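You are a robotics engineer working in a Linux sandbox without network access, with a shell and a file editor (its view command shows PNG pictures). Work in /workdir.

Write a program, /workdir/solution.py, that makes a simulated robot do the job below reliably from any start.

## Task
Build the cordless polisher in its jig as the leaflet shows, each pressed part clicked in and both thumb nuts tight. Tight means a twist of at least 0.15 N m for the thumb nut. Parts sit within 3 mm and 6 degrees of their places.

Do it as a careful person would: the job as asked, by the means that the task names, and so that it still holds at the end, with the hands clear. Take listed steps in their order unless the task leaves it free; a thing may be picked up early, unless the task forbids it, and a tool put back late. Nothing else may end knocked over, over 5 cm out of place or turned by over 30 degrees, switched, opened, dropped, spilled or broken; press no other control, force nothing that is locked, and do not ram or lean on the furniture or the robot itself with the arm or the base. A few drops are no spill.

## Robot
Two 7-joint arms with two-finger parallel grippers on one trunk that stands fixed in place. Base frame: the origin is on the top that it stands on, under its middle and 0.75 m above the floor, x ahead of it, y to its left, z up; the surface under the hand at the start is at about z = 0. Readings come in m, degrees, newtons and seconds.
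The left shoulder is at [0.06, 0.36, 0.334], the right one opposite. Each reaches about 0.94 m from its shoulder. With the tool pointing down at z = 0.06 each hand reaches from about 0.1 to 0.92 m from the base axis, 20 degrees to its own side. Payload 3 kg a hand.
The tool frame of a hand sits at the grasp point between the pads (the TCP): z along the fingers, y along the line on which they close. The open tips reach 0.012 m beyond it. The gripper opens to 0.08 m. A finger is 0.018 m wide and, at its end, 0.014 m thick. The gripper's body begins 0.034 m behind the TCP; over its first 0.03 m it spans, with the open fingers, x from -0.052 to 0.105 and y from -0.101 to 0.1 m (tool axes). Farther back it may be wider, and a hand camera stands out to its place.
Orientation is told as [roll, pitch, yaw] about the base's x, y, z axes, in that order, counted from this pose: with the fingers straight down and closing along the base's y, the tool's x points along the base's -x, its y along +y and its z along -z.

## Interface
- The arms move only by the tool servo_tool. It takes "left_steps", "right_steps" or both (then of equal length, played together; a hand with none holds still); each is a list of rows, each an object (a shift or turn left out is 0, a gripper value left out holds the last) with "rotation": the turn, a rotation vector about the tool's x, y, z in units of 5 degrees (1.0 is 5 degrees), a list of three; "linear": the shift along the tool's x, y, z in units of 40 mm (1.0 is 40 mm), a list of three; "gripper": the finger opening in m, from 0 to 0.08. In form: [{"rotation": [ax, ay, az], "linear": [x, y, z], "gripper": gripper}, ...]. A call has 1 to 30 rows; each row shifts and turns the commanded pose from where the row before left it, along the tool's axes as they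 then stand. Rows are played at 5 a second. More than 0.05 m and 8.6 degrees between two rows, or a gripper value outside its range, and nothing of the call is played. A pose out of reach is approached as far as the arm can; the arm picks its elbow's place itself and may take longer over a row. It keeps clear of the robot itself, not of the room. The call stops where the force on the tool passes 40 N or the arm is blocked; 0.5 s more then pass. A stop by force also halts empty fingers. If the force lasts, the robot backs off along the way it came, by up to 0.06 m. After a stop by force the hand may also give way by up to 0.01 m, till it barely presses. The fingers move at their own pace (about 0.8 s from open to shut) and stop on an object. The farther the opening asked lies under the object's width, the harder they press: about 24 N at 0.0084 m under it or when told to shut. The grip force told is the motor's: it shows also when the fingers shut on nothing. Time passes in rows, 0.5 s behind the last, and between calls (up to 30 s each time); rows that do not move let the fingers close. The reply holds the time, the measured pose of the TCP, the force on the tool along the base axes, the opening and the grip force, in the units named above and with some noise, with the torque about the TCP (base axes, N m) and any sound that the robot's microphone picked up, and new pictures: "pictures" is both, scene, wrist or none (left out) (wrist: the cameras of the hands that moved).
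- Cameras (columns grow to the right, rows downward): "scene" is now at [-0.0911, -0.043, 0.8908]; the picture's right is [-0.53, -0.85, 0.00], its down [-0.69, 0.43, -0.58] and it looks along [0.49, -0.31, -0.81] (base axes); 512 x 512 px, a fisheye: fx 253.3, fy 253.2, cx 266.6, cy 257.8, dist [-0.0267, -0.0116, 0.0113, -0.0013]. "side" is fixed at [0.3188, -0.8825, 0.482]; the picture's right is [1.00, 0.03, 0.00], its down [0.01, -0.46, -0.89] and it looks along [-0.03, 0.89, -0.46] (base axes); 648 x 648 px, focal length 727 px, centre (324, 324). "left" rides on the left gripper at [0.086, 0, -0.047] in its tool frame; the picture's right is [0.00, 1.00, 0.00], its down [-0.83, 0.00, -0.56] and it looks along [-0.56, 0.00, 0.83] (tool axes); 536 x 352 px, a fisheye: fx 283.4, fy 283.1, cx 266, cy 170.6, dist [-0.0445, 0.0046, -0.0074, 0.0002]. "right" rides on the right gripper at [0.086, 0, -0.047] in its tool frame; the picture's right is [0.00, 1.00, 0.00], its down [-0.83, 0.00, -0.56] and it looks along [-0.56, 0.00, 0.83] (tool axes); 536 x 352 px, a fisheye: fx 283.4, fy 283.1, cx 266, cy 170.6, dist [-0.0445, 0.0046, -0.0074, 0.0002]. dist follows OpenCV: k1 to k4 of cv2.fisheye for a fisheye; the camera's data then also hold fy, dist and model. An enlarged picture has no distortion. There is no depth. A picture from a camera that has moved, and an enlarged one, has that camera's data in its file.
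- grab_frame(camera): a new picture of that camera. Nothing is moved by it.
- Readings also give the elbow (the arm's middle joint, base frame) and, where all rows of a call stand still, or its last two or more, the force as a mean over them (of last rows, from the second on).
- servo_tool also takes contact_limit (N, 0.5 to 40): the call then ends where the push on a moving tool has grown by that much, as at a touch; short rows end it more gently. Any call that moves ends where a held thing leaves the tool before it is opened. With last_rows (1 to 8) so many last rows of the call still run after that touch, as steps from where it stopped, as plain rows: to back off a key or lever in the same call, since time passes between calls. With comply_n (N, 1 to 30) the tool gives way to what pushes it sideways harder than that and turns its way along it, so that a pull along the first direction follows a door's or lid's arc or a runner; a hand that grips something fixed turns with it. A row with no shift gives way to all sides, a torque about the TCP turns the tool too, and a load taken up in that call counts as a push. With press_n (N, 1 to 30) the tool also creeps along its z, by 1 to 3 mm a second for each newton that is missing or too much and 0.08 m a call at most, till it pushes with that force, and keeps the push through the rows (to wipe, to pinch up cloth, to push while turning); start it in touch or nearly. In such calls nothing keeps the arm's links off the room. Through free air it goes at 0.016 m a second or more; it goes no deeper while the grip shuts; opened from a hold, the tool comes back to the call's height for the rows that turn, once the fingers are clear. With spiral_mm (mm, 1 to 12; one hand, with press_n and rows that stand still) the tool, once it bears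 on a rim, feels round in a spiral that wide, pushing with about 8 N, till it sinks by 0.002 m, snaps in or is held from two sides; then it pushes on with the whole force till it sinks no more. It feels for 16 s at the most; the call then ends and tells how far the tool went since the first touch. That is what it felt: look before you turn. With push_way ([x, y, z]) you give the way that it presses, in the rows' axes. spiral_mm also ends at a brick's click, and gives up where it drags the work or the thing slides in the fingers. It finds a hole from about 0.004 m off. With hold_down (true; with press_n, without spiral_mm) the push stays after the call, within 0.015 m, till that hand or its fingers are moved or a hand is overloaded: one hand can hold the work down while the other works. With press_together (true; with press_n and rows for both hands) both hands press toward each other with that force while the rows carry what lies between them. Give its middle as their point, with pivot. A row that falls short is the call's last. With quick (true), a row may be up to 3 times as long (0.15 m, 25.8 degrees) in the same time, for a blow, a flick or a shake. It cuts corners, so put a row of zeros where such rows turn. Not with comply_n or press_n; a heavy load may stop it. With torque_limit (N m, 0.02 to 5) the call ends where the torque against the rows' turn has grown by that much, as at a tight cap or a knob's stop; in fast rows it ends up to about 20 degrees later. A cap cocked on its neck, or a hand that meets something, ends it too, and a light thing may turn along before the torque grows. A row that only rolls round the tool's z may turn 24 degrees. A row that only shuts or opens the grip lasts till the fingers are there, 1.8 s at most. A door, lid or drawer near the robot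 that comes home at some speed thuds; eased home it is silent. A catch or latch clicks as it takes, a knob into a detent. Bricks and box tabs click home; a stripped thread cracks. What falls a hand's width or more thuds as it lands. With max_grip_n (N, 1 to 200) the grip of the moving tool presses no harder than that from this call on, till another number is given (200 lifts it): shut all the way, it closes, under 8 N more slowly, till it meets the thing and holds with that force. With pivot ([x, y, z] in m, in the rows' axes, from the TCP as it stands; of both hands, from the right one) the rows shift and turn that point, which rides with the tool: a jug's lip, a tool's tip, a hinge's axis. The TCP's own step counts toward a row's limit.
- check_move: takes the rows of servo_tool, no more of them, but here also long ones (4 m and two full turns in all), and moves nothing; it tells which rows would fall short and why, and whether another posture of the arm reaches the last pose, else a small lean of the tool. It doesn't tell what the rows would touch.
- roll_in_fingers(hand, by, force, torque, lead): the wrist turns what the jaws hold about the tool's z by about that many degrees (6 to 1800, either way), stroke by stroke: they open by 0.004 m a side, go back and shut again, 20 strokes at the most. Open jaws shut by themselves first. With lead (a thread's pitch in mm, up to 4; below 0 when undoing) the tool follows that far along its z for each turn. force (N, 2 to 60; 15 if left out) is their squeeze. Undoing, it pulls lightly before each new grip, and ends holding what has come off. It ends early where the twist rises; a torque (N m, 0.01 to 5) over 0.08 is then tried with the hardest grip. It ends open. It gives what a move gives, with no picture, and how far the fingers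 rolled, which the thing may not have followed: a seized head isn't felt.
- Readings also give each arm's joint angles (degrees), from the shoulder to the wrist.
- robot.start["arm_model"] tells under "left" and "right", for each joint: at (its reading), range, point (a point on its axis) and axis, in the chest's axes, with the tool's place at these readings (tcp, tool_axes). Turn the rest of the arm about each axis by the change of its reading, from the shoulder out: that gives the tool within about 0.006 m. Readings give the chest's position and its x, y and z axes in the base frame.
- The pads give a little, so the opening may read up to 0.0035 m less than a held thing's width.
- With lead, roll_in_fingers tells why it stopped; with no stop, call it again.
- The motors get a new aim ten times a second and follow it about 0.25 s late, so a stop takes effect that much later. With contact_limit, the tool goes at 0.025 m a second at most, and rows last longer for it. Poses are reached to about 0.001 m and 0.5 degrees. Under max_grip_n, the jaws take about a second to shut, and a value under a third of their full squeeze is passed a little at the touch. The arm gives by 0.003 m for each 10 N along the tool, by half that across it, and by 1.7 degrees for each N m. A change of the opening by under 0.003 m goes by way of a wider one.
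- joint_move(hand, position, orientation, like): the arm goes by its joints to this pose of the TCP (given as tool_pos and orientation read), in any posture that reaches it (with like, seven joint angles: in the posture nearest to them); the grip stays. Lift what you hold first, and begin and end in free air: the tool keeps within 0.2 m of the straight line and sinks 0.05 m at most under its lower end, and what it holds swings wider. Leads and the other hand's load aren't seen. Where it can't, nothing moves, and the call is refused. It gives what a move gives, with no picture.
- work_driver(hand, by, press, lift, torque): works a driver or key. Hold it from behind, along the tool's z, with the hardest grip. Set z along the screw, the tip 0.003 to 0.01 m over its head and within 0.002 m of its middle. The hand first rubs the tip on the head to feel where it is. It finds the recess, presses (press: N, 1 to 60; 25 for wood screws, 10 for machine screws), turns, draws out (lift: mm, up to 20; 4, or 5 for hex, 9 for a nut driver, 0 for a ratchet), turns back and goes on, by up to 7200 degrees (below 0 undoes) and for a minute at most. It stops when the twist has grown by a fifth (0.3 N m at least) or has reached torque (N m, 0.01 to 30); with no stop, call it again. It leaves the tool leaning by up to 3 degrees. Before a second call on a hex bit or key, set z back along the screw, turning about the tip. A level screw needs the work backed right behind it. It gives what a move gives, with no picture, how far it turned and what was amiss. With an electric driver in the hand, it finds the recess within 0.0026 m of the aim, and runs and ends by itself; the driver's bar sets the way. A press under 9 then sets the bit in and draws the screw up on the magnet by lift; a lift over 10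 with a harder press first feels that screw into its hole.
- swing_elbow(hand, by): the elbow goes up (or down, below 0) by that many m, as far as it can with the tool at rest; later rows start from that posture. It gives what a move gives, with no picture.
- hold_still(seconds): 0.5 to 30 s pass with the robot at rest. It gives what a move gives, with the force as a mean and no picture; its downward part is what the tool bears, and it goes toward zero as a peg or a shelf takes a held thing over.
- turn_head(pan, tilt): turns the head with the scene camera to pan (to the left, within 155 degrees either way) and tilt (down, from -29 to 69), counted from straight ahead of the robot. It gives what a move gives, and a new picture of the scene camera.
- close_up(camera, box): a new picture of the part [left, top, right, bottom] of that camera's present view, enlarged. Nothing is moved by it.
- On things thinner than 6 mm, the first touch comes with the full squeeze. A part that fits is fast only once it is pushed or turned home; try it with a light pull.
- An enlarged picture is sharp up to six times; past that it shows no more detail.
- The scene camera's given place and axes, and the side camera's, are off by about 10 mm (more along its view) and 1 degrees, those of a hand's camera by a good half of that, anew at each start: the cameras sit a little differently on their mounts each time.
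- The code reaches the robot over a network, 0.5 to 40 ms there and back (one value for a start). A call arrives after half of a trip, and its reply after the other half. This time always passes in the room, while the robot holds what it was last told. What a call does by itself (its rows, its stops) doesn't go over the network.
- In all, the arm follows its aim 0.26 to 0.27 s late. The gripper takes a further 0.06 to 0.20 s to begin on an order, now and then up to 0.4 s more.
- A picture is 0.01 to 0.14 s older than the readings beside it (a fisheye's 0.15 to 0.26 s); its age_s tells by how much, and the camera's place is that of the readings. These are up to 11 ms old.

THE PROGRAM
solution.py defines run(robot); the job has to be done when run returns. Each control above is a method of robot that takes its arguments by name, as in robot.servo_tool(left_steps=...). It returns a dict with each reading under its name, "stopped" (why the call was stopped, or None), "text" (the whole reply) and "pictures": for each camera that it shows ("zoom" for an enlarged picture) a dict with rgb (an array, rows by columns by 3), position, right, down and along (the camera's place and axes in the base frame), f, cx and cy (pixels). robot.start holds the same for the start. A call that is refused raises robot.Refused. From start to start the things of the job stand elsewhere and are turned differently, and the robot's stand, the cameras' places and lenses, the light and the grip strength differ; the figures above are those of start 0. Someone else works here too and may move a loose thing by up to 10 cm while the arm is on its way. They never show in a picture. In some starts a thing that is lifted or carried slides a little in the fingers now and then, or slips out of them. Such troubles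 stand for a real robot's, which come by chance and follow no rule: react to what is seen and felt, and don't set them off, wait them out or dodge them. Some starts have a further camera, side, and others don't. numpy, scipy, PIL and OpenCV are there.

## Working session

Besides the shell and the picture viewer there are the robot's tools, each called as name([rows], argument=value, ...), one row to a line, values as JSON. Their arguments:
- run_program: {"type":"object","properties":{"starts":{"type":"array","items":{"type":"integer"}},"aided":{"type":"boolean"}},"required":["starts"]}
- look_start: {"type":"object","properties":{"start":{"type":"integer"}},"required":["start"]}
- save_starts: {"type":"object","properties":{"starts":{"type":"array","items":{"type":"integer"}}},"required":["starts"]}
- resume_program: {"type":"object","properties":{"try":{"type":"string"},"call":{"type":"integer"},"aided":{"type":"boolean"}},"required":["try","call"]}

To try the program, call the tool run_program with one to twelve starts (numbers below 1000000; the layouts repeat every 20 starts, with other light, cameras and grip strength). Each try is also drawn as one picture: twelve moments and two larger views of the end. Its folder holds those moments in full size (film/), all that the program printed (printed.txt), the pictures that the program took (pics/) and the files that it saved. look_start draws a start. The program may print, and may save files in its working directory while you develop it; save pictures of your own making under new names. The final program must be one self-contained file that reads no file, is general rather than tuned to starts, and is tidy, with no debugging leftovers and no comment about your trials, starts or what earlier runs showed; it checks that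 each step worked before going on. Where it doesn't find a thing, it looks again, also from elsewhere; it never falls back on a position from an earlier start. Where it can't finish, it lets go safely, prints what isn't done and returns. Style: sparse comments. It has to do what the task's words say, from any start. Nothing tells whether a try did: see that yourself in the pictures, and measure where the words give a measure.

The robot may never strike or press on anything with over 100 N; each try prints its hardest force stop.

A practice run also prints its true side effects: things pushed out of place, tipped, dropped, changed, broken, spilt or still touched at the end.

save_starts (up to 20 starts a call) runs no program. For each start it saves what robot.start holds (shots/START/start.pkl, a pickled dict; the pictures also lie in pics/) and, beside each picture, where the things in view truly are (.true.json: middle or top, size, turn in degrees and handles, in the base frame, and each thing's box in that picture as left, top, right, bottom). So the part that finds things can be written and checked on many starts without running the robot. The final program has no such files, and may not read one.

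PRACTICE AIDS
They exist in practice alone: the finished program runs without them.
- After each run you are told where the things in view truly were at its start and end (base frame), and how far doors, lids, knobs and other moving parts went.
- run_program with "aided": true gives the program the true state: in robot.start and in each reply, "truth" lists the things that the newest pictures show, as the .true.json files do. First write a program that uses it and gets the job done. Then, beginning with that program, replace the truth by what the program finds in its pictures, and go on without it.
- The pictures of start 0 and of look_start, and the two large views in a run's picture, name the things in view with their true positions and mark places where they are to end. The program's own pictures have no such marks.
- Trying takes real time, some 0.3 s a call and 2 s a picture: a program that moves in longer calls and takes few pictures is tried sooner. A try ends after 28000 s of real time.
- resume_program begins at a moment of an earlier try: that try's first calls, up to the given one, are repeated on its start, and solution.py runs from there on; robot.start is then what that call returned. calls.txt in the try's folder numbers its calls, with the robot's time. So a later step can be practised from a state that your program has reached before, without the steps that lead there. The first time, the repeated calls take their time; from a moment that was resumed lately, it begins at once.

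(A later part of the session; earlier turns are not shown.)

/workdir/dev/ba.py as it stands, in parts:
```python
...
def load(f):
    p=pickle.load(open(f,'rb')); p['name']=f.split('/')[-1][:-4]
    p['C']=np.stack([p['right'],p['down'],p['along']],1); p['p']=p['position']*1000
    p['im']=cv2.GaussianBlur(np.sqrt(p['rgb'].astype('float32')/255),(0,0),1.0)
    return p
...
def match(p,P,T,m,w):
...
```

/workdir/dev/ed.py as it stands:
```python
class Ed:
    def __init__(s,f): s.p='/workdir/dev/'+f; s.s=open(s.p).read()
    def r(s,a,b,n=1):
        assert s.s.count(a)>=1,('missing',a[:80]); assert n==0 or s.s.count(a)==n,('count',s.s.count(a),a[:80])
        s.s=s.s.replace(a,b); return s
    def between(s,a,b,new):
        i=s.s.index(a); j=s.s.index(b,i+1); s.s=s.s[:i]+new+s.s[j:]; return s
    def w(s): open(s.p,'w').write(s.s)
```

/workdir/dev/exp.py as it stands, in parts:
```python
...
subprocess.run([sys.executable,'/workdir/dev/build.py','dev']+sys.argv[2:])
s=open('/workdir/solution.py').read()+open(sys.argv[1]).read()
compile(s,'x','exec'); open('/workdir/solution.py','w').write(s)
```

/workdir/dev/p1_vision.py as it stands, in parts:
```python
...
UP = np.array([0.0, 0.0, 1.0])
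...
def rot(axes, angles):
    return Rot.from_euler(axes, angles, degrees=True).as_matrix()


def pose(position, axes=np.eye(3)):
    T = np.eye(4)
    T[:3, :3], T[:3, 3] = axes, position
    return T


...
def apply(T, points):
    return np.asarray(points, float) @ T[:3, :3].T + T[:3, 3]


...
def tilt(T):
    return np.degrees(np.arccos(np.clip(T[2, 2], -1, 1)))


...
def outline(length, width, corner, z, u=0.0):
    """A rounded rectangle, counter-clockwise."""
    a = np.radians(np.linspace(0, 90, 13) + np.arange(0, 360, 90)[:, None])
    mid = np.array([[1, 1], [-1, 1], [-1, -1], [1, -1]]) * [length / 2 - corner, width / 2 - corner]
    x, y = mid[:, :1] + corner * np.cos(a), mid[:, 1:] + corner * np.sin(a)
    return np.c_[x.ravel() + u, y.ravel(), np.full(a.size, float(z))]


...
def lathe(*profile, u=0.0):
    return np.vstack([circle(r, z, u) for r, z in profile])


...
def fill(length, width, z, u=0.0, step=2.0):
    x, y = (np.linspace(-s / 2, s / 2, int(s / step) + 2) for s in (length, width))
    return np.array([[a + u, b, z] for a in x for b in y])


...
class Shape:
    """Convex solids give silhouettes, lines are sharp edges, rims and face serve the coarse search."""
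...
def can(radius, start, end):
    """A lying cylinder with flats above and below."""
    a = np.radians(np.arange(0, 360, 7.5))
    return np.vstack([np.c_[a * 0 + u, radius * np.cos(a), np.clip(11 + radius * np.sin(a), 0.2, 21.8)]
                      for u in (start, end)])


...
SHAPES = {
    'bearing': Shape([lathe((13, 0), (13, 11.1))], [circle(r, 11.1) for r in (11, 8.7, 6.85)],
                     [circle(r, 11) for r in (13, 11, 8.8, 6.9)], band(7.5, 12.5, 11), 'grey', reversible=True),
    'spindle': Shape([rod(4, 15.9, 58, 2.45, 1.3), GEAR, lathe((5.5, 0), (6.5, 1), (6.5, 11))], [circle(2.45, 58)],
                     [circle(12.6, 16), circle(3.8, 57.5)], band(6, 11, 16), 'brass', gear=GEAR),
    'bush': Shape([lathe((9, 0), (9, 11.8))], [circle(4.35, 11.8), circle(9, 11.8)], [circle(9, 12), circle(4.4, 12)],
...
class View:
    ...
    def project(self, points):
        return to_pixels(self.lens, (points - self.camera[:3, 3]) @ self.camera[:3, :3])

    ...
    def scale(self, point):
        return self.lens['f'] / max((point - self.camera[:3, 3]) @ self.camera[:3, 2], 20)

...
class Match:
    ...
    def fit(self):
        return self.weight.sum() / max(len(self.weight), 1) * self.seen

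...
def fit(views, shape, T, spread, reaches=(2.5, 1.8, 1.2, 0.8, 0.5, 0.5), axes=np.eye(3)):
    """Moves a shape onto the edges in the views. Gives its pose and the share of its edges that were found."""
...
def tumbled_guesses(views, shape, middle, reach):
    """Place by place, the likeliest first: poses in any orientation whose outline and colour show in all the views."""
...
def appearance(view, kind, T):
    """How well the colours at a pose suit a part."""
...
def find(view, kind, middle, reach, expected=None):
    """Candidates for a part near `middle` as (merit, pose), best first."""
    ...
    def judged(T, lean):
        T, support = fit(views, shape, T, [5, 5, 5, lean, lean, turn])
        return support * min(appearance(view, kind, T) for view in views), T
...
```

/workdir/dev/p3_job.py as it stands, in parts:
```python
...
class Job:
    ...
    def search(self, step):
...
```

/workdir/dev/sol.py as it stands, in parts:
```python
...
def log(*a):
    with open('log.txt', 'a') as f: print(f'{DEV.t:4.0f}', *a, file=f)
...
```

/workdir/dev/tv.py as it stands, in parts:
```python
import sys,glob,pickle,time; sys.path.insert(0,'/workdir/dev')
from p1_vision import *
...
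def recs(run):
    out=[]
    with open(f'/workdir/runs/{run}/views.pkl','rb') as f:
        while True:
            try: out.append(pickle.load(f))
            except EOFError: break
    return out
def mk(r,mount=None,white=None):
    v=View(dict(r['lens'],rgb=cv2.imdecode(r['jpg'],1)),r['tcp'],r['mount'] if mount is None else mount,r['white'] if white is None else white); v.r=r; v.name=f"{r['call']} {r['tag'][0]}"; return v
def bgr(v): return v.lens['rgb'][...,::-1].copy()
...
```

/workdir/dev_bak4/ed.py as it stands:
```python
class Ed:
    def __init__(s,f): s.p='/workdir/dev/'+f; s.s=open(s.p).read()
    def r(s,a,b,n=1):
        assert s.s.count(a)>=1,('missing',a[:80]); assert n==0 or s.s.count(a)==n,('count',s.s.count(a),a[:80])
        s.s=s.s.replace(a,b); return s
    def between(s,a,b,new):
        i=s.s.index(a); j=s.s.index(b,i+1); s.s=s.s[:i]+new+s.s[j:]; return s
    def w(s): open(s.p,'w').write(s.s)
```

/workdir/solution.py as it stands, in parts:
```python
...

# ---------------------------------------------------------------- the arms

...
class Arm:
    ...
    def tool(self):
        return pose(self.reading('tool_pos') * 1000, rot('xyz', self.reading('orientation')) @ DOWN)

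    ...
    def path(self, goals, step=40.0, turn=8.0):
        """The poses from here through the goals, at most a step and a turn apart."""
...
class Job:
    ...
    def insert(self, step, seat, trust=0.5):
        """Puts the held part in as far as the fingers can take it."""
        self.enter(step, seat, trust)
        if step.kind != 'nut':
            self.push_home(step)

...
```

```bash
cd /workdir; cp -r dev dev_bak5 2>/dev/null; rm -f dev_bak5/*.pkl; cat > /tmp/t_nom.py <<'E'
import sys; sys.path.insert(0,'/workdir/dev')
from tv import *
import importlib.util, collections
cv2.setNumThreads(1)
src=open('/workdir/solution.py').read().split('# ---------------------------------------------------------------- the arms')[0]
import types; O=types.ModuleType('old'); exec(src,O.__dict__)
import p1_vision as N
R=collections.defaultdict(list)
for s in (49,51,52,53,54,55,57,58):
    for r in recs(f'033_start{s}'):
        t=r['tag']
        if t[0] not in ('inspect','hold','placed'): continue
        v=mk(r); k=t[1]; row=[]
        for M in (O,N):
            sh=M.SHAPES[k]
            if t[0]=='inspect':
                f=M.find(v,k,t[2][:3,3],8,t[2]); m,T=f[0] if f else (0,t[2])
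            elif t[0]=='hold':
                T,m=M.fit([v],sh,v.tool@t[2],[2,.3,2,0,0,.5*bool(sh.period)],axes=v.tool[:3,:3])
            else:
                T,m=M.fit([v],sh,t[2],[1,1,0,0,0,.5*bool(sh.period)])
            row.append((m,T[:3,3]))
        R[k,t[0]].append([row[0][0],row[1][0],*(row[1][1]-row[0][1])])
for (k,t),a in sorted(R.items()):
    a=np.array(a); print(k.ljust(8),t.ljust(8),len(a),'old %.2f/%.2f new %.2f/%.2f'%(a[:,0].min(),a[:,0].mean(),a[:,1].min(),a[:,1].mean()),'diff',a[:,2:].mean(0),'max %.2f'%abs(a[:,2:]).max())
E
time python /tmp/t_nom.py
```

```text
battery  hold     8 old 0.73/0.89 new 0.73/0.89 diff [0. 0. 0.] max 0.00
battery  inspect  8 old 0.80/0.94 new 0.80/0.94 diff [0. 0. 0.] max 0.00
battery  placed   7 old 0.76/0.86 new 0.76/0.86 diff [0. 0. 0.] max 0.00
bearing  hold     8 old 0.90/0.93 new 0.90/0.93 diff [0. 0. 0.] max 0.00
bearing  inspect  8 old 0.99/1.00 new 0.99/1.00 diff [0. 0. 0.] max 0.00
bush     hold     8 old 0.76/0.85 new 0.76/0.85 diff [0. 0. 0.] max 0.00
bush     inspect  8 old 0.94/0.97 new 0.94/0.97 diff [0. 0. 0.] max 0.00
bush     placed   8 old 0.81/0.83 new 0.81/0.83 diff [0. 0. 0.] max 0.00
button   hold     8 old 0.82/0.88 new 0.82/0.88 diff [0. 0. 0.] max 0.00
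button   inspect  9 old 0.94/0.99 new 0.94/0.99 diff [0. 0. 0.] max 0.00
button   placed   8 old 0.92/0.98 new 0.92/0.98 diff [0. 0. 0.] max 0.00
lid      hold     9 old 0.31/0.83 new 0.31/0.83 diff [0. 0. 0.] max 0.00
lid      inspect  8 old 0.89/0.91 new 0.89/0.91 diff [0. 0. 0.] max 0.00
lid      placed   8 old 0.63/0.73 new 0.63/0.73 diff [0. 0. 0.] max 0.00
motor    hold     8 old 0.76/0.80 new 0.76/0.80 diff [0. 0. 0.] max 0.00
motor    inspect  10 old 0.83/0.90 new 0.83/0.90 diff [0. 0. 0.] max 0.00
nut      hold     16 old 0.82/0.88 new 0.82/0.88 diff [0. 0. 0.] max 0.00
nut      inspect  16 old 0.92/0.95 new 0.92/0.95 diff [0. 0. 0.] max 0.00
nut      placed   16 old 0.93/0.96 new 0.93/0.96 diff [0. 0. 0.] max 0.00
pad      hold     8 old 0.64/0.84 new 0.64/0.84 diff [0. 0. 0.] max 0.00
pad      inspect  8 old 0.92/0.93 new 0.92/0.93 diff [0. 0. 0.] max 0.00
pad      placed   8 old 0.64/0.79 new 0.64/0.79 diff [0. 0. 0.] max 0.00
plate    hold     8 old 0.68/0.89 new 0.58/0.89 diff [-0.   -0.12 -0.05] max 0.33
plate    inspect  8 old 0.93/0.95 new 0.93/0.95 diff [-0. -0.  0.] max 0.00
plate    placed   8 old 0.62/0.82 new 0.62/0.82 diff [0. 0. 0.] max 0.00
ring     hold     8 old 0.89/0.95 new 0.89/0.95 diff [0. 0. 0.] max 0.00
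ring     inspect  9 old 0.94/0.95 new 0.94/0.95 diff [0. 0. 0.] max 0.00
ring     placed   8 old 0.95/0.96 new 0.95/0.96 diff [0. 0. 0.] max 0.00
speed    hold     8 old 0.51/0.82 new 0.54/0.84 diff [-0.    0.01  0.01] max 0.09
speed    inspect  8 old 0.92/0.94 new 0.95/0.96 diff [-0.  0.  0.] max 0.00
speed    placed   8 old 0.74/0.79 new 0.75/0.82 diff [-0. -0.  0.] max 0.01
spindle  hold     8 old 0.58/0.68 new 0.60/0.69 diff [ 0.   -0.16  0.04] max 0.33
spindle  inspect  8 old 0.54/0.83 new 0.54/0.83 diff [0. 0. 0.] max 0.00
spindle  placed   8 old 0.76/0.85 new 0.76/0.85 diff [0. 0. 0.] max 0.00
switch   hold     8 old 0.63/0.83 new 0.66/0.86 diff [-0.   -0.03  0.02] max 0.15
switch   inspect  13 old 0.95/0.96 new 0.98/0.99 diff [0. 0. 0.] max 0.01
switch   placed   8 old 0.75/0.85 new 0.79/0.88 diff [-0.  0.  0.] max 0.01
wheel    hold     8 old 0.76/0.82 new 0.76/0.82 diff [0. 0. 0.] max 0.00
wheel    inspect  8 old 0.97/0.97 new 0.97/0.97 diff [0. 0. 0.] max 0.00
wheel    placed   8 old 0.97/0.99 new 0.97/0.99 diff [0. 0. 0.] max 0.00
real	2m15.109s
user	2m12.928s
sys	0m2.129s
```

```bash
cd /workdir; python dev/stats.py 033; grep -h -B1 -A3 "TROUBLE" runs/033_start50/log.txt | cut -c1-220 | head -80
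```

```text
ball bearing  | inspect 0.99/1.00 [nan nan nan]±nan | hold 0.90/0.93 [-0.21  0.2  -0.03   nan   nan   nan]±nan miss 15/21 spiral [-0.73 -0.2 ]
geared spind  | inspect 0.54/0.81 [nan nan nan]±nan | hold 0.55/0.68 [-0.28  0.15 -0.35   nan   nan   nan]±nan miss 4/15 | placed 0.75/0.84 [-0.02  0.21]±0.4 spiral [-1.2 -3. ]
spindle bush  | pin 0.82/0.84 [-0.11  0.34]±0.4 | inspect 0.94/0.97 [nan nan nan]±nan | hold 0.76/0.85 [-0.89  0.16 -0.19   nan   nan   nan]±nan miss 6/17 | placed 0.81/0.83 [-0.11  0.3 ]±0.8 spiral [-0.1  0.2]
motor         | inspect 0.83/0.90 [nan nan nan]±nan | hold 0.73/0.81 [-0.52  0.15 -0.14   nan   nan   nan]±nan miss 7/19
switch        | inspect 0.94/0.96 [nan nan nan]±nan | hold 0.61/0.84 [ 0.27  0.22 -0.48   nan   nan   nan]±nan miss 5/15 | placed 0.75/0.85 [-0.25  0.29]±0.3 spiral [-0.45 -0.1 ]
speed contro  | inspect 0.92/0.94 [nan nan nan]±nan | hold 0.51/0.83 [ 0.18  0.2  -0.24   nan   nan   nan]±nan miss 7/19 | placed 0.74/0.79 [-0.01  0.29]±0.4 spiral [0.2 0.1]
battery pack  | inspect 0.80/0.94 [nan nan nan]±nan | hold 0.73/0.90 [ 0.26  0.17 -0.49   nan   nan   nan]±nan miss 0/12 | placed 0.76/0.86 [0.03 0.56]±0.3
top shell     | pin 0.00/0.82 [ 0.16 -0.2 ]±0.3 | inspect 0.85/0.90 [nan nan nan]±nan | hold 0.31/0.84 [ 0.5  -0.11 -0.62   nan   nan   nan]±nan miss 0/13 | placed 0.63/0.74 [ 0.19 -0.42]±0.7 spiral [-0.27 -0.37]
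first thumb   | pin 0.97/0.99 [0.1 0.1]±0.3 | inspect 0.92/0.94 [nan nan nan]±nan | hold 0.82/0.88 [-0.39 -0.12  0.01   nan   nan   nan]±nan miss 5/17 | placed 0.91/0.96 [ 0.08 -0.17]±0.5
second thumb  | pin 0.98/0.99 [-0.19 -0.11]±0.6 | inspect 0.92/0.96 [nan nan nan]±nan | hold 0.81/0.87 [ 0.01 -0.1  -0.04   nan   nan   nan]±nan miss 1/13 | placed 0.91/0.94 [-0.24 -0.1 ]±0.8
power button  | pin 0.59/0.68 [ 0.07 -0.27]±0.6 | inspect 0.94/0.99 [nan nan nan]±nan | hold 0.82/0.88 [ 0.55 -0.15 -1.14   nan   nan   nan]±nan miss 2/13 | placed 0.92/0.98 [ 0.14 -0.54]±0.4
speed wheel   | pin 0.59/0.66 [ 0.18 -0.44]±0.5 | inspect 0.93/0.97 [nan nan nan]±nan | hold 0.71/0.79 [ 1.1  -0.19 -1.43   nan   nan   nan]±nan miss 2/14 | placed 0.91/0.99 [ 0.06 -0.28]±0.5
balance ring  | pin 0.76/0.82 [0.48 0.04]±0.7 | inspect 0.91/0.95 [nan nan nan]±nan | hold 0.80/0.94 [-0.24  0.22 -0.2    nan   nan   nan]±nan miss 3/15 | placed 0.95/0.96 [0.46 0.54]±0.7
backing plat  | pin 0.78/0.81 [ 0.38 -0.07]±0.6 | inspect 0.89/0.94 [nan nan nan]±nan | hold 0.63/0.87 [ 0.39 -0.13 -0.5    nan   nan   nan]±nan miss 6/16 | placed 0.62/0.84 [ 0.22 -0.19]±0.9 spiral [-0.83  1.03]
polishing pa  | pin 0.81/0.92 [ 0.1  -0.17]±0.8 | inspect 0.88/0.92 [nan nan nan]±nan | hold 0.27/0.76 [-0.31 -0.11 -0.4    nan   nan   nan]±nan miss 0/10 | placed 0.64/0.78 [-0.17  0.32]±0.9
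 438    STOP servo_tool stopped in row 25 (left hand): the held thing left the tool; the commanded pose is now the measured one
 438 TROUBLE stopped in row 25 (left hand): the held thing left the tool; the commanded pose is now the measured one
 447    hunt 0.9 [192.99 -29.98   6.07] 0.00 tilt 0.0 
 447    hunt 0.89 [192.99 -29.99   6.07] 0.00 tilt 0.0 
 447    hunt 0.61 [194.08 -29.36   7.38] 0.00 tilt 0.0 
--
 910    STOP servo_tool stopped in row 13 (left hand): the held thing left the tool; the commanded pose is now the measured one
 910 TROUBLE stopped in row 13 (left hand): the held thing left the tool; the commanded pose is now the measured one
 918    hunt 0.88 [ 249.05 -275.68    5.86] 0.00 tilt 0.0 
 918    hunt 0.88 [ 249.05 -275.68    5.86] 0.00 tilt 0.0 
 918    hunt 0.78 [ 249.03 -275.42    6.03] 0.00 tilt 0.0 
--
 944    hold alt 0.31 [-3.89 -0.11  4.72] 12.2
 944 TROUBLE the polishing pad has turned in the fingers
 944    plan -135.0 -16 0 70.0 tried 34 room 100.0
 944    plan -150.0 -16 0 70.0 tried 38 room 100.0
 944    carry [89, 89, 89, 83, 80, 62, 62, 62, 62, 62, 59, 62, 62, 62, 62, 50, 35, 20, 14, 14, 14, 14, 14, 14, 14, 19, 19, 19] x [273. 253. 236.] 1.00
--
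1095    hunt 0.11 [266.46 -13.43  17.67] 0.00 tilt 0.0 
1095 TROUBLE the polishing pad was not found
1112    hunt 0.11 [267.47  -0.97  37.34] 0.00 tilt 0.0 
1112    hunt 0.09 [267.5    6.04  37.31] 0.00 tilt 0.0 
1112    hunt 0.08 [270.37  14.89  42.26] 0.00 tilt 0.0 
--
1281    hunt 0.11 [273.79  -2.64  26.77] 0.35 tilt 19.1 
1281 TROUBLE the polishing pad was not found
1292 Traceback (most recent call last):
  File "solution.py", line 1529, in run
    job.run()/workdir/dev/stats.py:28: RuntimeWarning: Mean of empty slice
  else: s+=f' | {k} {v[:,0].min():.2f}/{v[:,0].mean():.2f} {np.nanmean(v[:,1:],0)}±{np.nanstd(v[:,1:],0).max():.1f}'
numpy/lib/_nanfunctions_impl.py:2015: RuntimeWarning: Degrees of freedom <= 0 for slice.
  var = nanvar(a, axis=axis, dtype=dtype, out=out, ddof=ddof,
```

```bash
cd /workdir; cat > /tmp/slips.py <<'E'
import glob,re
for f in sorted(glob.glob('/workdir/runs/0*_start*/log.txt')):
    part=None; tg=None; L=open(f).read().splitlines(); carry=''
    for i,l in enumerate(L):
        m=re.match(r'\s*\d+ == (.*) call',l)
        if m: part=m[1]
        w=l.split()
        if len(w)>1 and w[1]=='grip': tg=int(w[0]); carry=''
        if len(w)>1 and w[1]=='carry': carry=l[10:].strip()[:150]
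        if 'STOP' in l and ('left the tool' in l or 'slipped' in l) and not f.split('/')[3].startswith('032'):
            nxt=[x for x in L[i:i+8] if 'hunt' in x][:1]
            print(f.split('/')[3],part,'+%ds'%(int(w[0])-tg) if tg else '',re.search(r'row \d+',l)[0] if 'row' in l else l, nxt[0][8:70] if nxt else '',carry)
E
python /tmp/slips.py; python - <<'E'
import pickle,collections
G=pickle.load(open('/workdir/dev/drops.pkl','rb'))
d=collections.defaultdict(list)
for i,g in enumerate(G): d[g['kind']].append((i,round(g['t']['tilt']),[round(x) for x in g['c']]))
for k,v in d.items(): print(k,v)
E
grep -h -B2 -A4 "SHORT" runs/033_start*/log.txt | cut -c1-330 | head -40
```

```text
022_start10 top shell +2s row 5  
022_start5 ball bearing +5s row 17  
022_start6 spindle bush +3s row 3  
022_start8 switch +3s row 4  
024_start14 backing plate +17s row 5 hunt 0.4 [266.7   76.81  51.01] -1.31 tilt 18.8 TRUE-off [0.03 rry [103, 103, 103, 91, 88, 88, 91, 91, 91, 91, 88, 88, 88, 88, 88, 76, 43, 43, 43, 43, 43, 47, 47]
025_start16 second thumb nut +6s row 17 hunt 0.94 [ 251.36 -202.08    5.37] 0.00 tilt 0.0 TRUE-off [0. rry [37, 37, 37, 37, 37, 37, 37, 37, 37, 37, 46, 64, 64, 73, 76, 76, 79, 79, 79, 81, 81]
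025_start20 first thumb nut +2s row 2 hunt 0.95 [ 226.77 -265.2     5.88] 0.00 tilt 0.0 TRUE-off [0. rry [38, 41, 68, 71, 77, 77, 77, 71, 71, 71, 71, 77, 80, 80, 80, 80, 80, 80, 82, 82]
025_start21 ball bearing +3s row 3 hunt 0.91 [306.26 155.21   6.51] 0.00 tilt 0.0 TRUE-off [ 0.74 rry [79, 79, 79, 79, 79, 79, 79, 79, 79, 79, 76, 76, 76, 76, 76, 76, 76, 76]
028_start27 speed wheel +2s row 4 hunt 0.68 [ 271.47 -153.36   39.22] -0.09 tilt 5.5 TRUE-off [- rry [82, 82, 82, 79, 70, 70, 76, 79, 79, 79, 79, 76, 70, 67, 67, 67, 64, 43, 41, 41]
028_start28 balance ring +2s row 2 hunt 0.93 [227.36 354.54   6.14] 0.00 tilt 0.0 TRUE-off [-0.36 rry [38, 38, 38, 38, 38, 38, 38, 38, 44, 44, 44, 68, 95, 97, 97]
030_start27 speed control +3s row 3 hunt 0.84 [308.54 214.66   5.98] 90.17 tilt 0.0 TRUE-off [0.46 rry [77, 77, 77, 77, 77, 95, 104, 104, 104, 104, 89, 89, 89, 89]
030_start27 first thumb nut +2s row 2 hunt 0.98 [ 227.09 -265.24    5.74] 0.00 tilt 0.0 TRUE-off [-0 rry [40, 40, 70, 73, 76, 76, 76, 73, 73, 73, 73, 76, 82, 82, 82, 82, 82, 82, 84, 84]
030_start39 second thumb nut +6s row 19 hunt 0.88 [ 257.08 -194.94    5.66] 0.00 tilt 0.0 TRUE-off [-0 rry [37, 37, 37, 37, 37, 37, 37, 37, 37, 37, 46, 64, 64, 70, 76, 76, 79, 79, 79, 81, 81]
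030_start41 spindle bush +4s row 10 hunt 0.6 [232.19 153.51   8.18] 0.64 tilt 19.1 TRUE-off [21.46 rry [37, 40, 43, 46, 46, 46, 91, 96, 96]
030_start43 ball bearing +5s row 18 hunt 0.95 [283.15 102.78  19.2 ] 0.00 tilt 0.0 TRUE-off [-0.15 rry [76, 76, 76, 76, 76, 76, 76, 76, 76, 76, 76, 76, 76, 76, 76, 76, 76, 76]
030_start44 motor +3s row 8 hunt 0.79 [240.19 236.35   5.6 ] 93.11 tilt 0.0 TRUE-off [ 0.0 rry [45, 45, 45, 45, 57, 57, 57, 54, 102, 102, 102, 102, 99, 96]
030_start47 backing plate +39s row 4 hunt 0.96 [271.18  79.87  56.46] 0.00 tilt 0.0 TRUE-off [-0.18 rry [100, 100, 100, 88, 88, 88, 88, 88, 88, 88, 88, 88, 88, 88, 88, 76, 46, 43, 43, 43, 43, 47, 47]
030_start47 backing plate +29s row 4  rry [99, 99, 99, 87, 87, 87, 87, 87, 87, 87, 87, 87, 87, 87, 87, 72, 45, 42, 42, 42, 42, 46, 46]
033_start49 motor +5s row 9 hunt 0.77 [232.57 239.79   5.92] 89.38 tilt 0.0  rry [14, 14, 14, 14, 14, 23, 23, 23, 23, 41, 53, 53, 53, 32, 44, 53, 53, 20] x [226. 232. 272.] 0.55
033_start50 first thumb nut +9s row 25 hunt 0.9 [192.99 -29.98   6.07] 0.00 tilt 0.0  rry [14, 14, 14, 14, 14, 14, 14, 20, 23, 23, 23, 23, 23, 17, 14, 14, 14, 14, 14, 14, 14, 20, 44, 47, 56, 60, 60, 60] x [228. 193. 273.] 0.54
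033_start50 polishing pad +7s row 13 hunt 0.88 [ 249.05 -275.68    5.86] 0.00 tilt 0.0  rry [14, 14, 14, 14, 14, 14, 14, 14, 17, 20, 26, 56, 68, 68, 68, 65, 62, 68, 68, 68, 68, 68, 71, 89, 95, 95, 95, 84] x [230. 253. 273.] 1.00
033_start56 first thumb nut +6s row 13 hunt 0.9 [ 191.78 -150.16    5.93] 0.00 tilt 0.0  rry [14, 14, 14, 14, 14, 14, 14, 20, 23, 23, 23, 23, 23, 17, 14, 14, 14, 14, 14, 14, 14, 26, 47, 56, 60, 60, 60] x [226. 191. 271.] 0.56
033_start56 second thumb nut +7s row 17 hunt 0.9 [ 251.37 -203.57    5.7 ] 0.00 tilt 0.0  rry [14, 14, 14, 14, 14, 14, 14, 14, 14, 17, 26, 44, 47, 50, 56, 56, 56, 59, 59, 60, 60, 60] x [227. 251. 271.] 1.00
battery [(0, 6, [289, 51, 48]), (1, 180, [335, 77, 16]), (2, 24, [335, 43, 22])]
bush [(3, 45, [268, 96, 23]), (4, 90, [273, 164, 14]), (5, 180, [270, 151, 12]), (6, 90, [275, 171, 14])]
button [(7, 180, [214, -94, 12]), (8, 90, [204, -87, 14]), (9, 86, [194, -134, 14]), (10, 119, [265, -77, 24])]
lid [(11, 5, [309, -273, 25]), (12, 27, [286, -42, 46]), (13, 25, [284, -119, 41]), (14, 24, [289, -176, 36]), (15, 25, [289, -154, 37])]
motor [(16, 9, [273, 38, 24]), (17, 122, [279, 157, 20]), (18, 10, [270, 39, 25]), (19, 53, [269, 147, 20]), (20, 126, [263, 134, 20])]
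nut [(21, 180, [213, -165, 12]), (22, 126, [251, -48, 24]), (23, 90, [211, -121, 15]), (24, 90, [274, -10, 52]), (25, 90, [258, -24, 52]), (26, 180, [229, -168, 12]), (27, 90, [202, -141, 15]), (28, 180, [216, -92, 12]), (29, 90, [266, -94, 19])]
pad [(30, 42, [251, -124, 44]), (31, 180, [223, -234, 17]), (32, 16, [252, -199, 23]), (33, 169, [181, -136, 16]), (34, 180, [162, 1, 11]), (35, 16, [269, 62, 77]), (36, 22, [262, -56, 36]), (37, 17, [268, 28, 61]), (38, 26, [253, -100, 46])]
plate [(39, 19, [263, -31, 30]), (40, 25, [275, 43, 27]), (41, 55, [224, -19, 25]), (42, 180, [178, -123, 14]), (43, 155, [257, 31, 56]), (44, 41, [268, 50, 30]), (45, 150, [197, -6, 19]), (46, 45, [228, -133, 23])]
ring [(47, 0, [274, 167, 12]), (48, 0, [249, 201, 12]), (49, 180, [271, 167, 12]), (50, 180, [273, 238, 12]), (51, 0, [263, 142, 12]), (52, 180, [266, 165, 12]), (53, 90, [237, 118, 21]), (54, 29, [242, 222, 18])]
speed [(55, 72, [292, 78, 39]), (56, 90, [275, 155, 15]), (57, 29, [299, 28, 46])]
spindle [(58, 103, [215, 140, 16])]
switch [(59, 115, [314, 76, 18]), (60, 90, [340, 110, 14]), (61, 90, [326, 115, 18]), (62, 25, [272, 23, 34]), (63, 90, [320, 120, 18])]
wheel [(64, 86, [219, 1, 14]), (65, 86, [177, 19, 8]), (66, 86, [267, -9, 18])]
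  37    floor True 6.00 [-0.4 -0.4  0.3]
  39 CAL left [ 1.52 -0.52 -1.98  0.16  0.38  0.44] [271.9  -29.96   6.  ] 89.97 [0.9  0.88 0.84 0.95]
  56    SHORT [2.6  1.26 3.3 ] [ 32.3  26.7  40.3 111.  -22.4  49.8  -6. ] ['t: 56.1']
  97 cal view [267.1  -31.07  14.31] 90.55 0.96
 104 cal view [274.2  -37.47  11.25] 90.36 0.9
 109 cal view [272.84 -33.2   15.39] 90.63 0.89
 115 cal view [276.94 -28.73  14.24] 90.48 0.95
--
 211    *** heard: snap call 105
 211    seat 0.1 [-0.1  4.3 -0.5]
 214    SHORT [-2.88  2.4   1.7 ] [ 50.4   7.2  14.  139.7  -3.1  33.1 -23.2] ['t: 214.3']
 214    placed 0.86 [0.3  0.41] 0.00 app 1.00 
 214 == spindle bush call 109
 216    pin 0.83 [0.15 0.54] [271.94  80.04]
 216    plan 150.0 0 0 32.0 tried 0 room 7.4
--
 311    housing 0.75 [272.45 -30.21   6.  ] 89.97
 311    plan 90.1 0 0 50.0 tried 0 room 45.3
 314    SHORT [-3.24  1.05  3.5 ] [ 52.2  30.8  15.6 110.2 -12.2  40.4 -15.2] ['t: 313.5']
 314    inspect [(0.94, '[307.05 214.7    6.  ] 90.23', '')] [0.94 0.31]
 316    settle 1 [-0.05 -0.    0.8 ]
 319    grip [ 2.05 -0.2   0.2 ] gap 35.4 31.1
 319    carry [14, 14, 14, 14, 14, 14, 14, 14, 14, 14, 14, 14, 17, 23, 23, 23, 23, 14, 14, 23, 23, 23, 24, 24, 24] x [309. 193. 272.] 0.17
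--
 342    housing 0.72 [272.12 -29.45   6.  ] 89.92
 342    plan 89.6 0 0 52.0 tried 0 room 18.0
 346    SHORT [ 3.06  0.25 -4.7 ] [ 57.9  55.4  19.9  68.9 -18.9  59.2  -9.8] ['t: 346.1']
 346    inspect [(0.99, '[302.49 355.21   6.  ] 90.14', '')] [0.99 0.57]
 350    settle 2 [ 0.05 -0.09  0.3 ]
 353    grip [ 0.01  0.79 -0.5 ] gap 37.4 30.7
 353    carry [14, 14, 14, 14, 14, 14, 14, 14, 14, 17, 17, 23, 71, 74, 74, 74, 74, 74, 74, 56, 56, 56, 56, 56, 56, 56, 24, 24] x [302. 292. 272.] 0.99
--
 386    plan -89.9 0 0 70.0 tried 0 room 8.1
 388    inspect [(0.85, '[ 315.89 -327.38    6.  ] 90.03', '')] [0.85 0.85]
 391    SHORT [1.21 1.98 3.3 ] [ 67.8  54.1   2.1  78.1  -2.1  47.9 -19.5] ['t: 390.7']
 392    settle 2 [0.13 0.3  0.7 ]
 396    grip [ 1.11 -0.42 -0.1 ] gap 55.2 31.3
 396    carry [23, 53, 56, 56, 56, 56, 56, 56, 56, 56, 56, 56, 56, 68, 74, 74, 74, 54] x [317. 292. 273.] 1.00
 401    hold 0.89 [ 0.73  0.04 -0.87] 
--
```

```bash
cd /workdir; grep -h -B4 -A4 "TROUBLE the arm fell" runs/033_start*/log.txt | cut -c1-420 | head -50; grep -c . runs/033_start*/printed.txt; cat runs/033_start*/printed.txt | cut -c1-150 | sort | uniq -c | sort -rn
```

```text
 318    settle 3 [ 0.54  0.08 -0.  ]
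 321    grip [-0.2  -0.58  0.  ] gap 23.0 38.3
 321    carry [41, 41, 14, 14, 14, 14, 14, 14, 20, 20, 20, 20, 41, 53, 53, 53, 29, 29, 29, 29, 23, 23, 24, 24, 24] x [307. 231. 272.] 0.39
 325    SHORT [-38.48 328.33 -10.8 ] [ 68.6  42.6   6.4 101.7  -7.8  36.1 -10.6] ['t: 325.4']
 325 TROUBLE the arm fell short
 325    plan 90.3 0 0 38.0 tried 0 room 14.2
 325    carry [14, 14, 14, 47, 47, 47, 20] x [233. 271. 307.] 0.95
 329    settle 1 [-0.14  0.24  0.5 ]
 339    hunt 0.83 [306.27 269.67   5.72] 90.02 tilt 0.0 
--
 312    settle 2 [ 0.15 -0.52 -0.3 ]
 315    grip [-0.03  0.82 -1.2 ] gap 23.3 27.4
 315    carry [14, 14, 14, 14, 14, 14, 14, 14, 20, 20, 20, 20, 41, 53, 53, 53, 32, 29, 29, 29, 23, 23, 24, 24, 24] x [307. 231. 272.] 0.32
 319    SHORT [-33.88 328.37 -10.1 ] [ 67.1  43.2   7.8 100.7  -9.5  36.6  -9.7] ['t: 319.2']
 319 TROUBLE the arm fell short
 319    plan 90.2 0 0 38.0 tried 0 room 14.2
 319    carry [14, 14, 14, 50, 50, 50, 20] x [238. 271. 307.] 0.98
 325    settle 4 [ 0.15 -0.4   0.7 ]
 336    hunt 0.87 [306.29 269.65   6.66] 90.07 tilt 0.0 
--
 275    settle 1 [0.23 0.15 0.6 ]
 278    grip [-0.51  0.07  0.2 ] gap 23.0 41.9
 278    carry [14, 14, 14, 14, 14, 14, 14, 14, 20, 20, 20, 20, 41, 44, 44, 44, 29, 29, 29, 29, 23, 23, 24, 24, 24] x [306. 231. 271.] 0.26
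 282    SHORT [-36.7  327.44  -9.6 ] [ 69.9  42.3   4.8 102.   -5.3  35.6 -12.5] ['t: 281.9']
 282 TROUBLE the arm fell short
 282    plan 90.3 0 0 38.0 tried 0 room 14.2
 282    carry [14, 14, 14, 47, 47, 47, 20] x [235. 271. 307.] 0.96
 286    settle 1 [ 0.27 -0.09 -0.8 ]
 296    hunt 0.88 [306.36 270.82   6.37] 90.18 tilt 0.0 
--
 306    settle 0 [-0.12 -0.27 -0.9 ]
 309    grip [ 0.14  0.37 -0.6 ] gap 23.2 41.9
 309    carry [14, 14, 14, 14, 14, 14, 14, 14, 20, 20, 20, 20, 41, 44, 44, 44, 32, 29, 29, 29, 23, 23, 24, 24, 24] x [306. 231. 271.] 0.27
 313    SHORT [-36.65 327.76  -9.6 ] [ 64.9  43.   10.2 101.3 -11.4  36.6  -8.9] ['t: 312.9']
 313 TROUBLE the arm fell short
 313    plan 90.3 0 0 38.0 tried 0 room 14.2
 313    carry [14, 14, 14, 50, 50, 50, 20] x [235. 271. 307.] 0.97
 319    settle 4 [-0.41  0.28  0.4 ]
 329    hunt 0.89 [306.81 270.88   6.  ] 89.76 tilt 0.0 
--
 341    settle 0 [ 0.4 -0.1  0.2]
 344    grip [ 1.16  0.26 -0.1 ] gap 23.2 42.3
 344    carry [14, 14, 14, 14, 14, 14, 14, 14, 20, 20, 20, 20, 41, 53, 53, 53, 29, 29, 29, 29, 23, 23, 24, 24, 24] x [308. 231. 271.] 0.32
 348    SHORT [-35.15 327.72  -9.8 ] [ 75.1  42.3  -0.7 101.7   0.5  35.7 -15.5] ['t: 348.1']
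 348 TROUBLE the arm fell short
 348    plan 90.3 0 0 38.0 tried 0 room 14.2
 348    carry [14, 14, 14, 47, 47, 47, 20] x [236. 271. 307.] 0.97
 352    settle 2 [-0.03  0.19  0.69]
 362    hunt 0.9 [307.11 270.63   6.02] 89.93 tilt 0.0 
--
runs/033_start49/printed.txt:2
runs/033_start50/printed.txt:7
runs/033_start51/printed.txt:0
runs/033_start52/printed.txt:1
runs/033_start53/printed.txt:0
runs/033_start54/printed.txt:3
runs/033_start55/printed.txt:0
runs/033_start56/printed.txt:7
runs/033_start57/printed.txt:0
runs/033_start58/printed.txt:3
runs/033_start59/printed.txt:2
runs/033_start60/printed.txt:1
      7 switch: the arm fell short
      4 polishing pad: the polishing pad was not found
      2 polishing pad: the polishing pad has turned in the fingers
      2 motor: the fingers did not close on the motor
      2 Stopped: the polishing pad was not found
      2 Not done: polishing pad
      1 second thumb nut: stopped in row 17 (left hand): the held thing left the tool; the commanded pose is now the measured one
      1 power button: the fingers did not close on the power button
      1 polishing pad: stopped in row 13 (left hand): the held thing left the tool; the commanded pose is now the measured one
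      1 motor: stopped in row 9 (right hand): the held thing left the tool; the commanded pose is now the measured one
      1 first thumb nut: stopped in row 25 (left hand): the held thing left the tool; the commanded pose is now the measured one
      1 first thumb nut: stopped in row 13 (left hand): the held thing left the tool; the commanded pose is now the measured one
      1 balance ring: the fingers did not close on the balance ring
```

```bash
cd /workdir; sed -n '/== backing plate/,$p' runs/033_start56/log.txt | cut -c1-200 | head -70
```

```text
 906 == backing plate call 549
 919    pin 0.79 [1.46 0.07] [272.74  79.62]
 919    plan -135.0 -8 0 64.0 tried 15 room 24.7
 924    inspect [(0.92, '[ 229.95 -345.12    6.  ] 0.00', '')] [0.92 0.16]
 927    settle 2 [-0.09 -0.08  0.83]
 931    grip [0.75 0.32 0.27] gap 48.4 36.2
 931    carry [14, 14, 14, 14, 14, 17, 17, 17, 17, 50, 50, 50, 50, 50, 50, 50, 50, 50, 50, 50, 50, 50, 50, 62, 74, 74, 75, 75, 75] x [231. 211. 273.] 0.84
 941    hold 0.63 [ 3.36  0.09 -1.66] 
 941    hold alt 0.86 [-0.74  0.12  0.17] 3.0
 943    eased 48.800000000000004 18.8
 944    settle 0 [-0.19  0.14  0.7 ]
 946    entry -0.6 4 True [-0.5  0.5 -1. ]
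 947    *** heard: pop call 587
 947    entry -1.3 8 True [ 0.2 -0.1  0.6]
 950    *** heard: snap call 588
 950    STOP servo_tool stopped in row 5 (left hand): the force on the tool passed its limit at 40 N (the readings are from after the stop); the commanded pose is now the measured one
 950    SPIRAL [  0.    1.4 -11.3]
 951    seat -0.5 [-2.1 -0.2  5.9]
 956    placed 0.92 [ 1.79 -0.54] 0.00 app 1.00 
 959    settle 2 [ 0.    0.19 -0.7 ]
 962    tamp wheel 10 0.0 [-0.9 -0.3  1.5]
 965    settle 1 [ 0.03  0.07 -0.3 ]
 968    tamp button 10 -0.1 [ 0.2 -0.3  1.7]
 969 == polishing pad call 602
 976    pin 0.99 [ 1.55 -0.76] [272.82  78.8 ]
 976    plan -150.0 -16 0 70.0 tried 38 room 100.0
 982    inspect [(0.89, '[ 230.16 -429.8     6.  ] 0.00', '')] [0.89 0.21]
 984    settle 1 [ 0.18 -0.28  1.2 ]
 988    grip [-0.26 -0.3   0.99] gap 54.0 35.6
 988    carry [14, 14, 14, 14, 14, 14, 14, 14, 14, 20, 26, 56, 68, 68, 68, 68, 62, 68, 68, 68, 68, 68, 68, 89, 95, 95, 95, 84] x [230. 253. 273.] 1.00
 998    hold 0.28 [ 0.65  0.27 -1.31] 
 998    hold alt 0.93 [-1.25  0.09  0.19] 4.1
 998 TROUBLE the polishing pad has turned in the fingers
 998    plan -150.0 -16 0 70.0 tried 38 room 100.0
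 998    carry [95, 95, 95, 89, 68, 68, 68, 68, 68, 68, 62, 68, 68, 68, 68, 56, 26, 20, 14, 14, 14, 14, 14, 14, 14, 14, 14, 14] x [271. 249. 230.] 1.00
1014    settle 5 [ 0.16 -0.48  1.28]
1040    SHORT [-0.92  3.95  0.6 ] [ 69.1  19.4   0.5 114.3   0.   46.6 -20. ] ['t: 1039.8', 'stops so far: 1, the hardest at 40 N']
1068    SHORT [-3.79  1.05  1.2 ] [ 44.8 -17.9  11.6 161.3   6.7  36.1 -39.3] ['t: 1067.5', 'stops so far: 1, the hardest at 40 N']
1110    hunt 0.13 [ 266.18 -167.47    9.39] -1.93 tilt 23.0 
1110    hunt 0.12 [ 265.73 -168.08    8.91] -1.59 tilt 20.6 
1110    hunt 0.1 [ 264.38 -157.13   18.13] -1.29 tilt 22.0 
1127    hunt 0.11 [270.02 -19.01  36.48] 0.00 tilt 0.0 
1127    hunt 0.11 [276.73 -21.38  22.91] 0.00 tilt 0.0 
1127    hunt 0.1 [264.37 -16.02  17.57] 0.00 tilt 0.0 
1145    hunt 0.17 [272.29 -21.96   8.29] -1.75 tilt 21.7 
1145    hunt 0.15 [273.78   3.48  27.37] -1.67 tilt 21.4 
1145    hunt 0.12 [277.98   9.84  32.6 ] 1.89 tilt 22.2 
1145 TROUBLE the polishing pad was not found
1162    hunt 0.11 [266.44  -6.36  35.31] 0.00 tilt 0.0 
1162    hunt 0.1 [269.78  12.07  38.38] 0.00 tilt 0.0 
1162    hunt 0.1 [266.45   4.12  35.52] 0.00 tilt 0.0 
1279    hunt 0.12 [ 267.03 -149.07   19.92] 2.36 tilt 23.7 
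1279    hunt 0.12 [ 266.05 -167.86    9.68] -1.61 tilt 21.5 
1279    hunt 0.12 [ 264.45 -158.6    17.76] -1.78 tilt 22.9 
1296    hunt 0.11 [263.68 -14.17  16.26] 0.00 tilt 0.0 
1296    hunt 0.1 [275.26 -22.57  20.5 ] 0.00 tilt 0.0 
1296    hunt 0.1 [267.68 -20.73  34.65] 0.00 tilt 0.0 
1313    hunt 0.17 [272.26 -21.18   8.61] -1.86 tilt 21.9 
1313    hunt 0.11 [277.75   9.41  32.36] 2.06 tilt 22.6 
1313    hunt 0.1 [266.41   7.95  35.97] 0.00 tilt 0.0 
1313 TROUBLE the polishing pad was not found
1323 Traceback (most recent call last):
  File "solution.py", line 1529, in run
    job.run()
    ~~~~~~~^^
  File "solution.py", line 1508, in run
    self.build(step)
    ~~~~~~~~~~^^^^^^
  File "solution.py", line 1449, in build
    T = self.locate(step)
```

```bash
cd /workdir; cat /tmp/show.py; python - <<'E'
import sys; sys.path.insert(0,'/workdir/dev')
from tv import *
G=pickle.load(open('/workdir/dev/drops.pkl','rb'))
print(G[17]['t'], len(G[17]['recs']), G[17].keys())
ims=[]
for i in (17,19,20):
    for r in G[i]['recs'][:3]:
        v=mk(r); uv=v.project(G[i]['c']); h=v.scale(G[i]['c'])*40; k=200/h
        ims.append(cv2.warpAffine(bgr(v),np.array([[k,0,200-k*uv[0]],[0,k,200-k*uv[1]]]),(400,400),flags=cv2.INTER_CUBIC))
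cv2.imwrite('/tmp/m.png',np.vstack([np.hstack(ims[i:i+3]) for i in (0,3,6)]))
E
```

```text
import sys; sys.path.insert(0,'/workdir/dev')
from tv import *
G=pickle.load(open('/workdir/dev/drops.pkl','rb'))
try: TR=pickle.load(open('/workdir/dev/drops_T.pkl','rb'))
except: TR={}
ims=[]
for i in map(int,sys.argv[1:]):
    g=G[i]; k=g['kind']; sh=SHAPES[k]; V=[mk(r) for r in g['recs'][:3]]; c=g['c']; t=g['t']
    if i not in TR:
        F=[]; th=t['tilt']
        for way in range(0,360,20) if 3<th<177 else [0]:
            for spin in (range(0,sh.period,20) if sh.period else [0]):
                for tt in {th,min(th,180-th)} if sh.reversible else [th]:
                    A=rot('ZYZ',[way,tt,spin]); T=pose(c-A@[5*(k=='motor'),0,sh.height/2],A)
                    F.append((np.mean([Match(v,sh,T,1.2).support(T).mean() for v in V]),T))
        F.sort(key=lambda f:-f[0]); TR[i]=max((fit(V,sh,T,[1,1,1,5,5,5]) for _,T in F[:8]),key=lambda f:f[1])[0]
    T=TR[i]
    print(i,k,t['tilt'],round(tilt(T)),[round(float(Match(v,sh,T,.5).support(T).mean()),2) for v in V],[round(appearance(v,k,T),2) for v in V])
    ims+=[draw(v,sh,T,crop=True) for v in V]
pickle.dump(TR,open('/workdir/dev/drops_T.pkl','wb'))
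mont(ims,'/tmp/m.png',9,215)
{'name': 'motor', 'centre': [0.279, 0.157, 0.02], 'size': [0.054, 0.028, 0.022], 'yaw': -99.0, 'tilt': 122, 'foot_top_z': [0.002, 0.038]} 4 dict_keys(['run', 'kind', 'c', 't', 'recs'])
```

View /tmp/m.png

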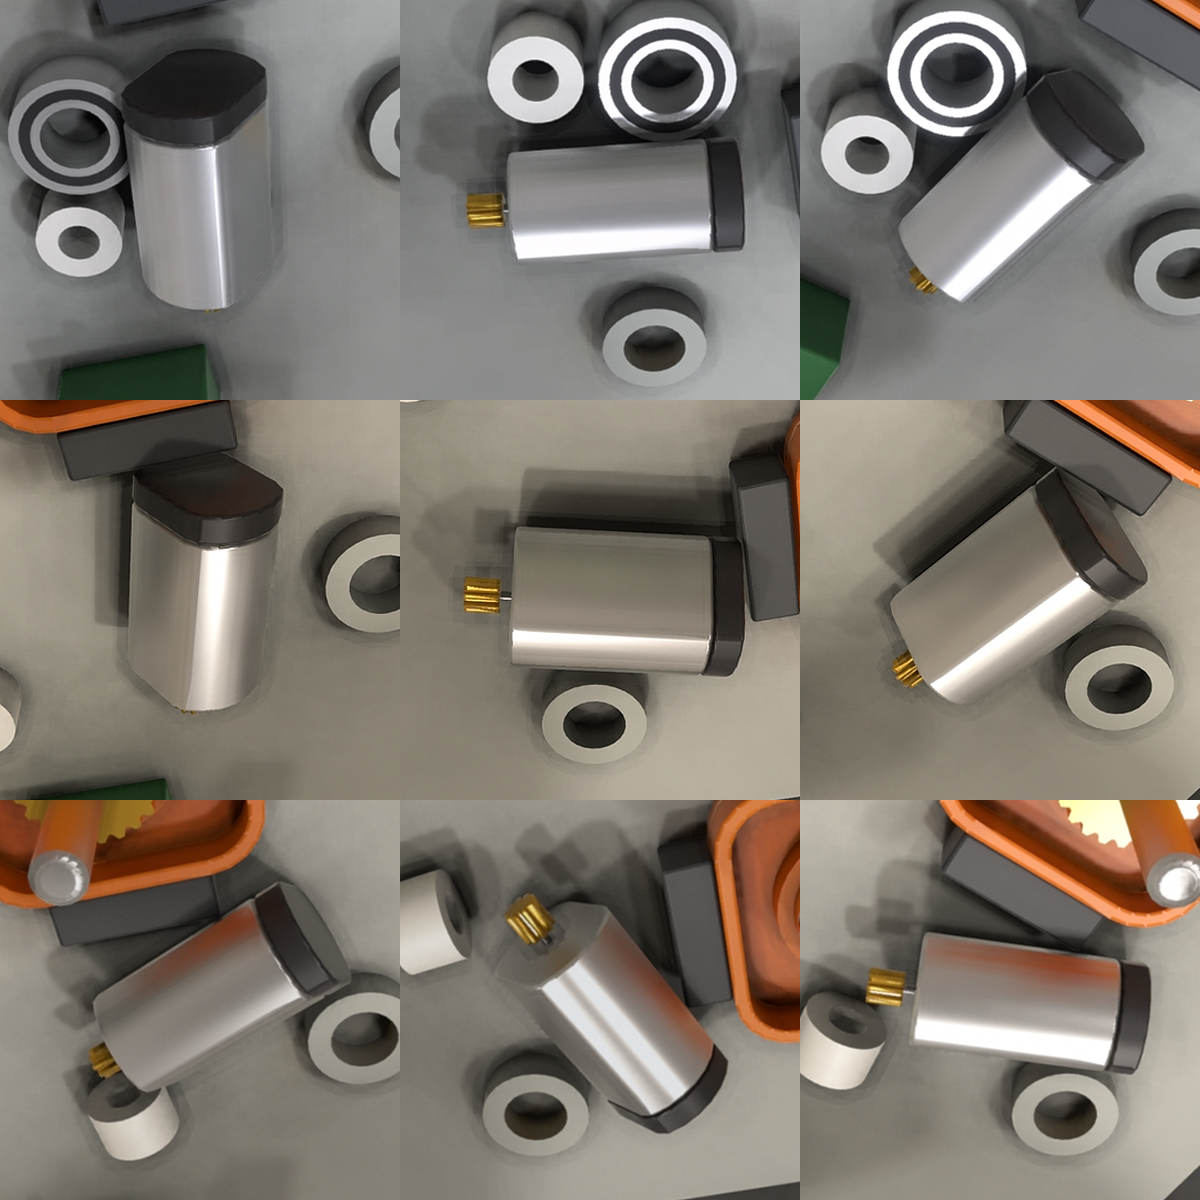

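```bash
cd /workdir/dev; cat > /tmp/e.py <<'E'
import sys; sys.path.insert(0,'/workdir/dev')
from ed import Ed
e=Ed('p1_vision.py')
e.r("GEAR = lathe((13.4, 11), (13.4, 15.9))\n","GEAR, PINION = lathe((13.4, 11), (13.4, 15.9)), can(3.4, 24, 31.8)\n")
e.r("""Shape([can(13.9, -21.7, 21.6), can(13.75, -21.7, -15.5)], [outline(37.1, 19.6, 0.1, 21.8, 3.05)],
""","""Shape([can(13.9, -21.7, 21.6), can(13.75, -21.7, -15.5), PINION], [outline(37.1, 19.6, 0.1, 21.8, 3.05)],
""")
e.r("fill(2.5, 13, 21.8, -18.8), 'black', 360, reversible=True),","fill(2.5, 13, 21.8, -18.8), 'black', 360, reversible=True, gear=PINION),")
e.r('''def find_housing(view''','''def find_tumbled(views, kind, middle, reach):
    """Place by place, the best (merit, pose) of a part that may lie anyhow."""
    shape = SHAPES[kind]
    for guesses in tumbled_guesses(views, shape, middle, reach):
        fits = [fit(views, shape, T, [5, 5, 5, 15, 15, 15], (3, 2.2, 1.6, 1.2, 0.8, 0.5, 0.5)) for T in guesses]
        merit, T = best_of((support * min(appearance(view, kind, T) for view in views), T) for T, support in fits)
        yield merit, flipped(shape, T) if shape.reversible and tilt(T) > 90 else T


def find_housing(view''')
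e.r('''def find(view, kind''','''def best_of(found):
    return max(found, key=lambda f: f[0])


def flipped(shape, T):
    return T @ pose(shape.height * UP, rot('x', 180))


def find(view, kind''')
e.r('''        found.append(max(tries, key=lambda t: t[0] + 0.04 * (tilt(t[1]) < 0.1)))
    return sorted(found, key=lambda f: -f[0])
''','''        found.append(max(tries, key=lambda t: t[0] + 0.04 * (tilt(t[1]) < 0.1)))
    if found and kind in ('button', 'wheel', 'pad'):
        found.append(judged(flipped(shape, best_of(found)[1]), 10))
    return found
''')
e.w()
E
python /tmp/e.py
cat > /tmp/t_fp.py <<'E'
import sys; sys.path.insert(0,'/workdir/dev')
from tv import *
cv2.setNumThreads(1)
G=pickle.load(open('/workdir/dev/drops.pkl','rb'))
rng=np.random.default_rng(int(sys.argv[1]))
for k in sys.argv[2:]:
    sh=SHAPES[k]
    for i in rng.choice([i for i,g in enumerate(G) if g['kind']!=k and len(g['recs'])>2],5 if sh.period else 7,replace=False):
        g=G[i]; V=[mk(r) for r in g['recs'][:3]]; t0=time.time()
        F=sorted(find_tumbled(V,k,np.r_[g['c'][:2],38],55),key=lambda f:-f[0])
        print(k,'in',i,g['kind'],g['c'].round(),[(round(m,2),apply(T,[0,0,sh.height/2]).round().astype(int).tolist(),round(tilt(T)),'low',round(apply(T,np.vstack(sh.solids))[:,2].min()-6)) for m,T in F[:2]],'%.0fs'%(time.time()-t0),flush=True)
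E
(OMP_NUM_THREADS=1 python /tmp/t_fp.py 1 motor bearing bush nut switch plate spindle > /tmp/fp1.txt 2>&1 &) ; (OMP_NUM_THREADS=1 python /tmp/t_fp.py 2 speed button wheel ring pad battery > /tmp/fp2.txt 2>&1 &); sleep 5
```

```text
(no output)
```

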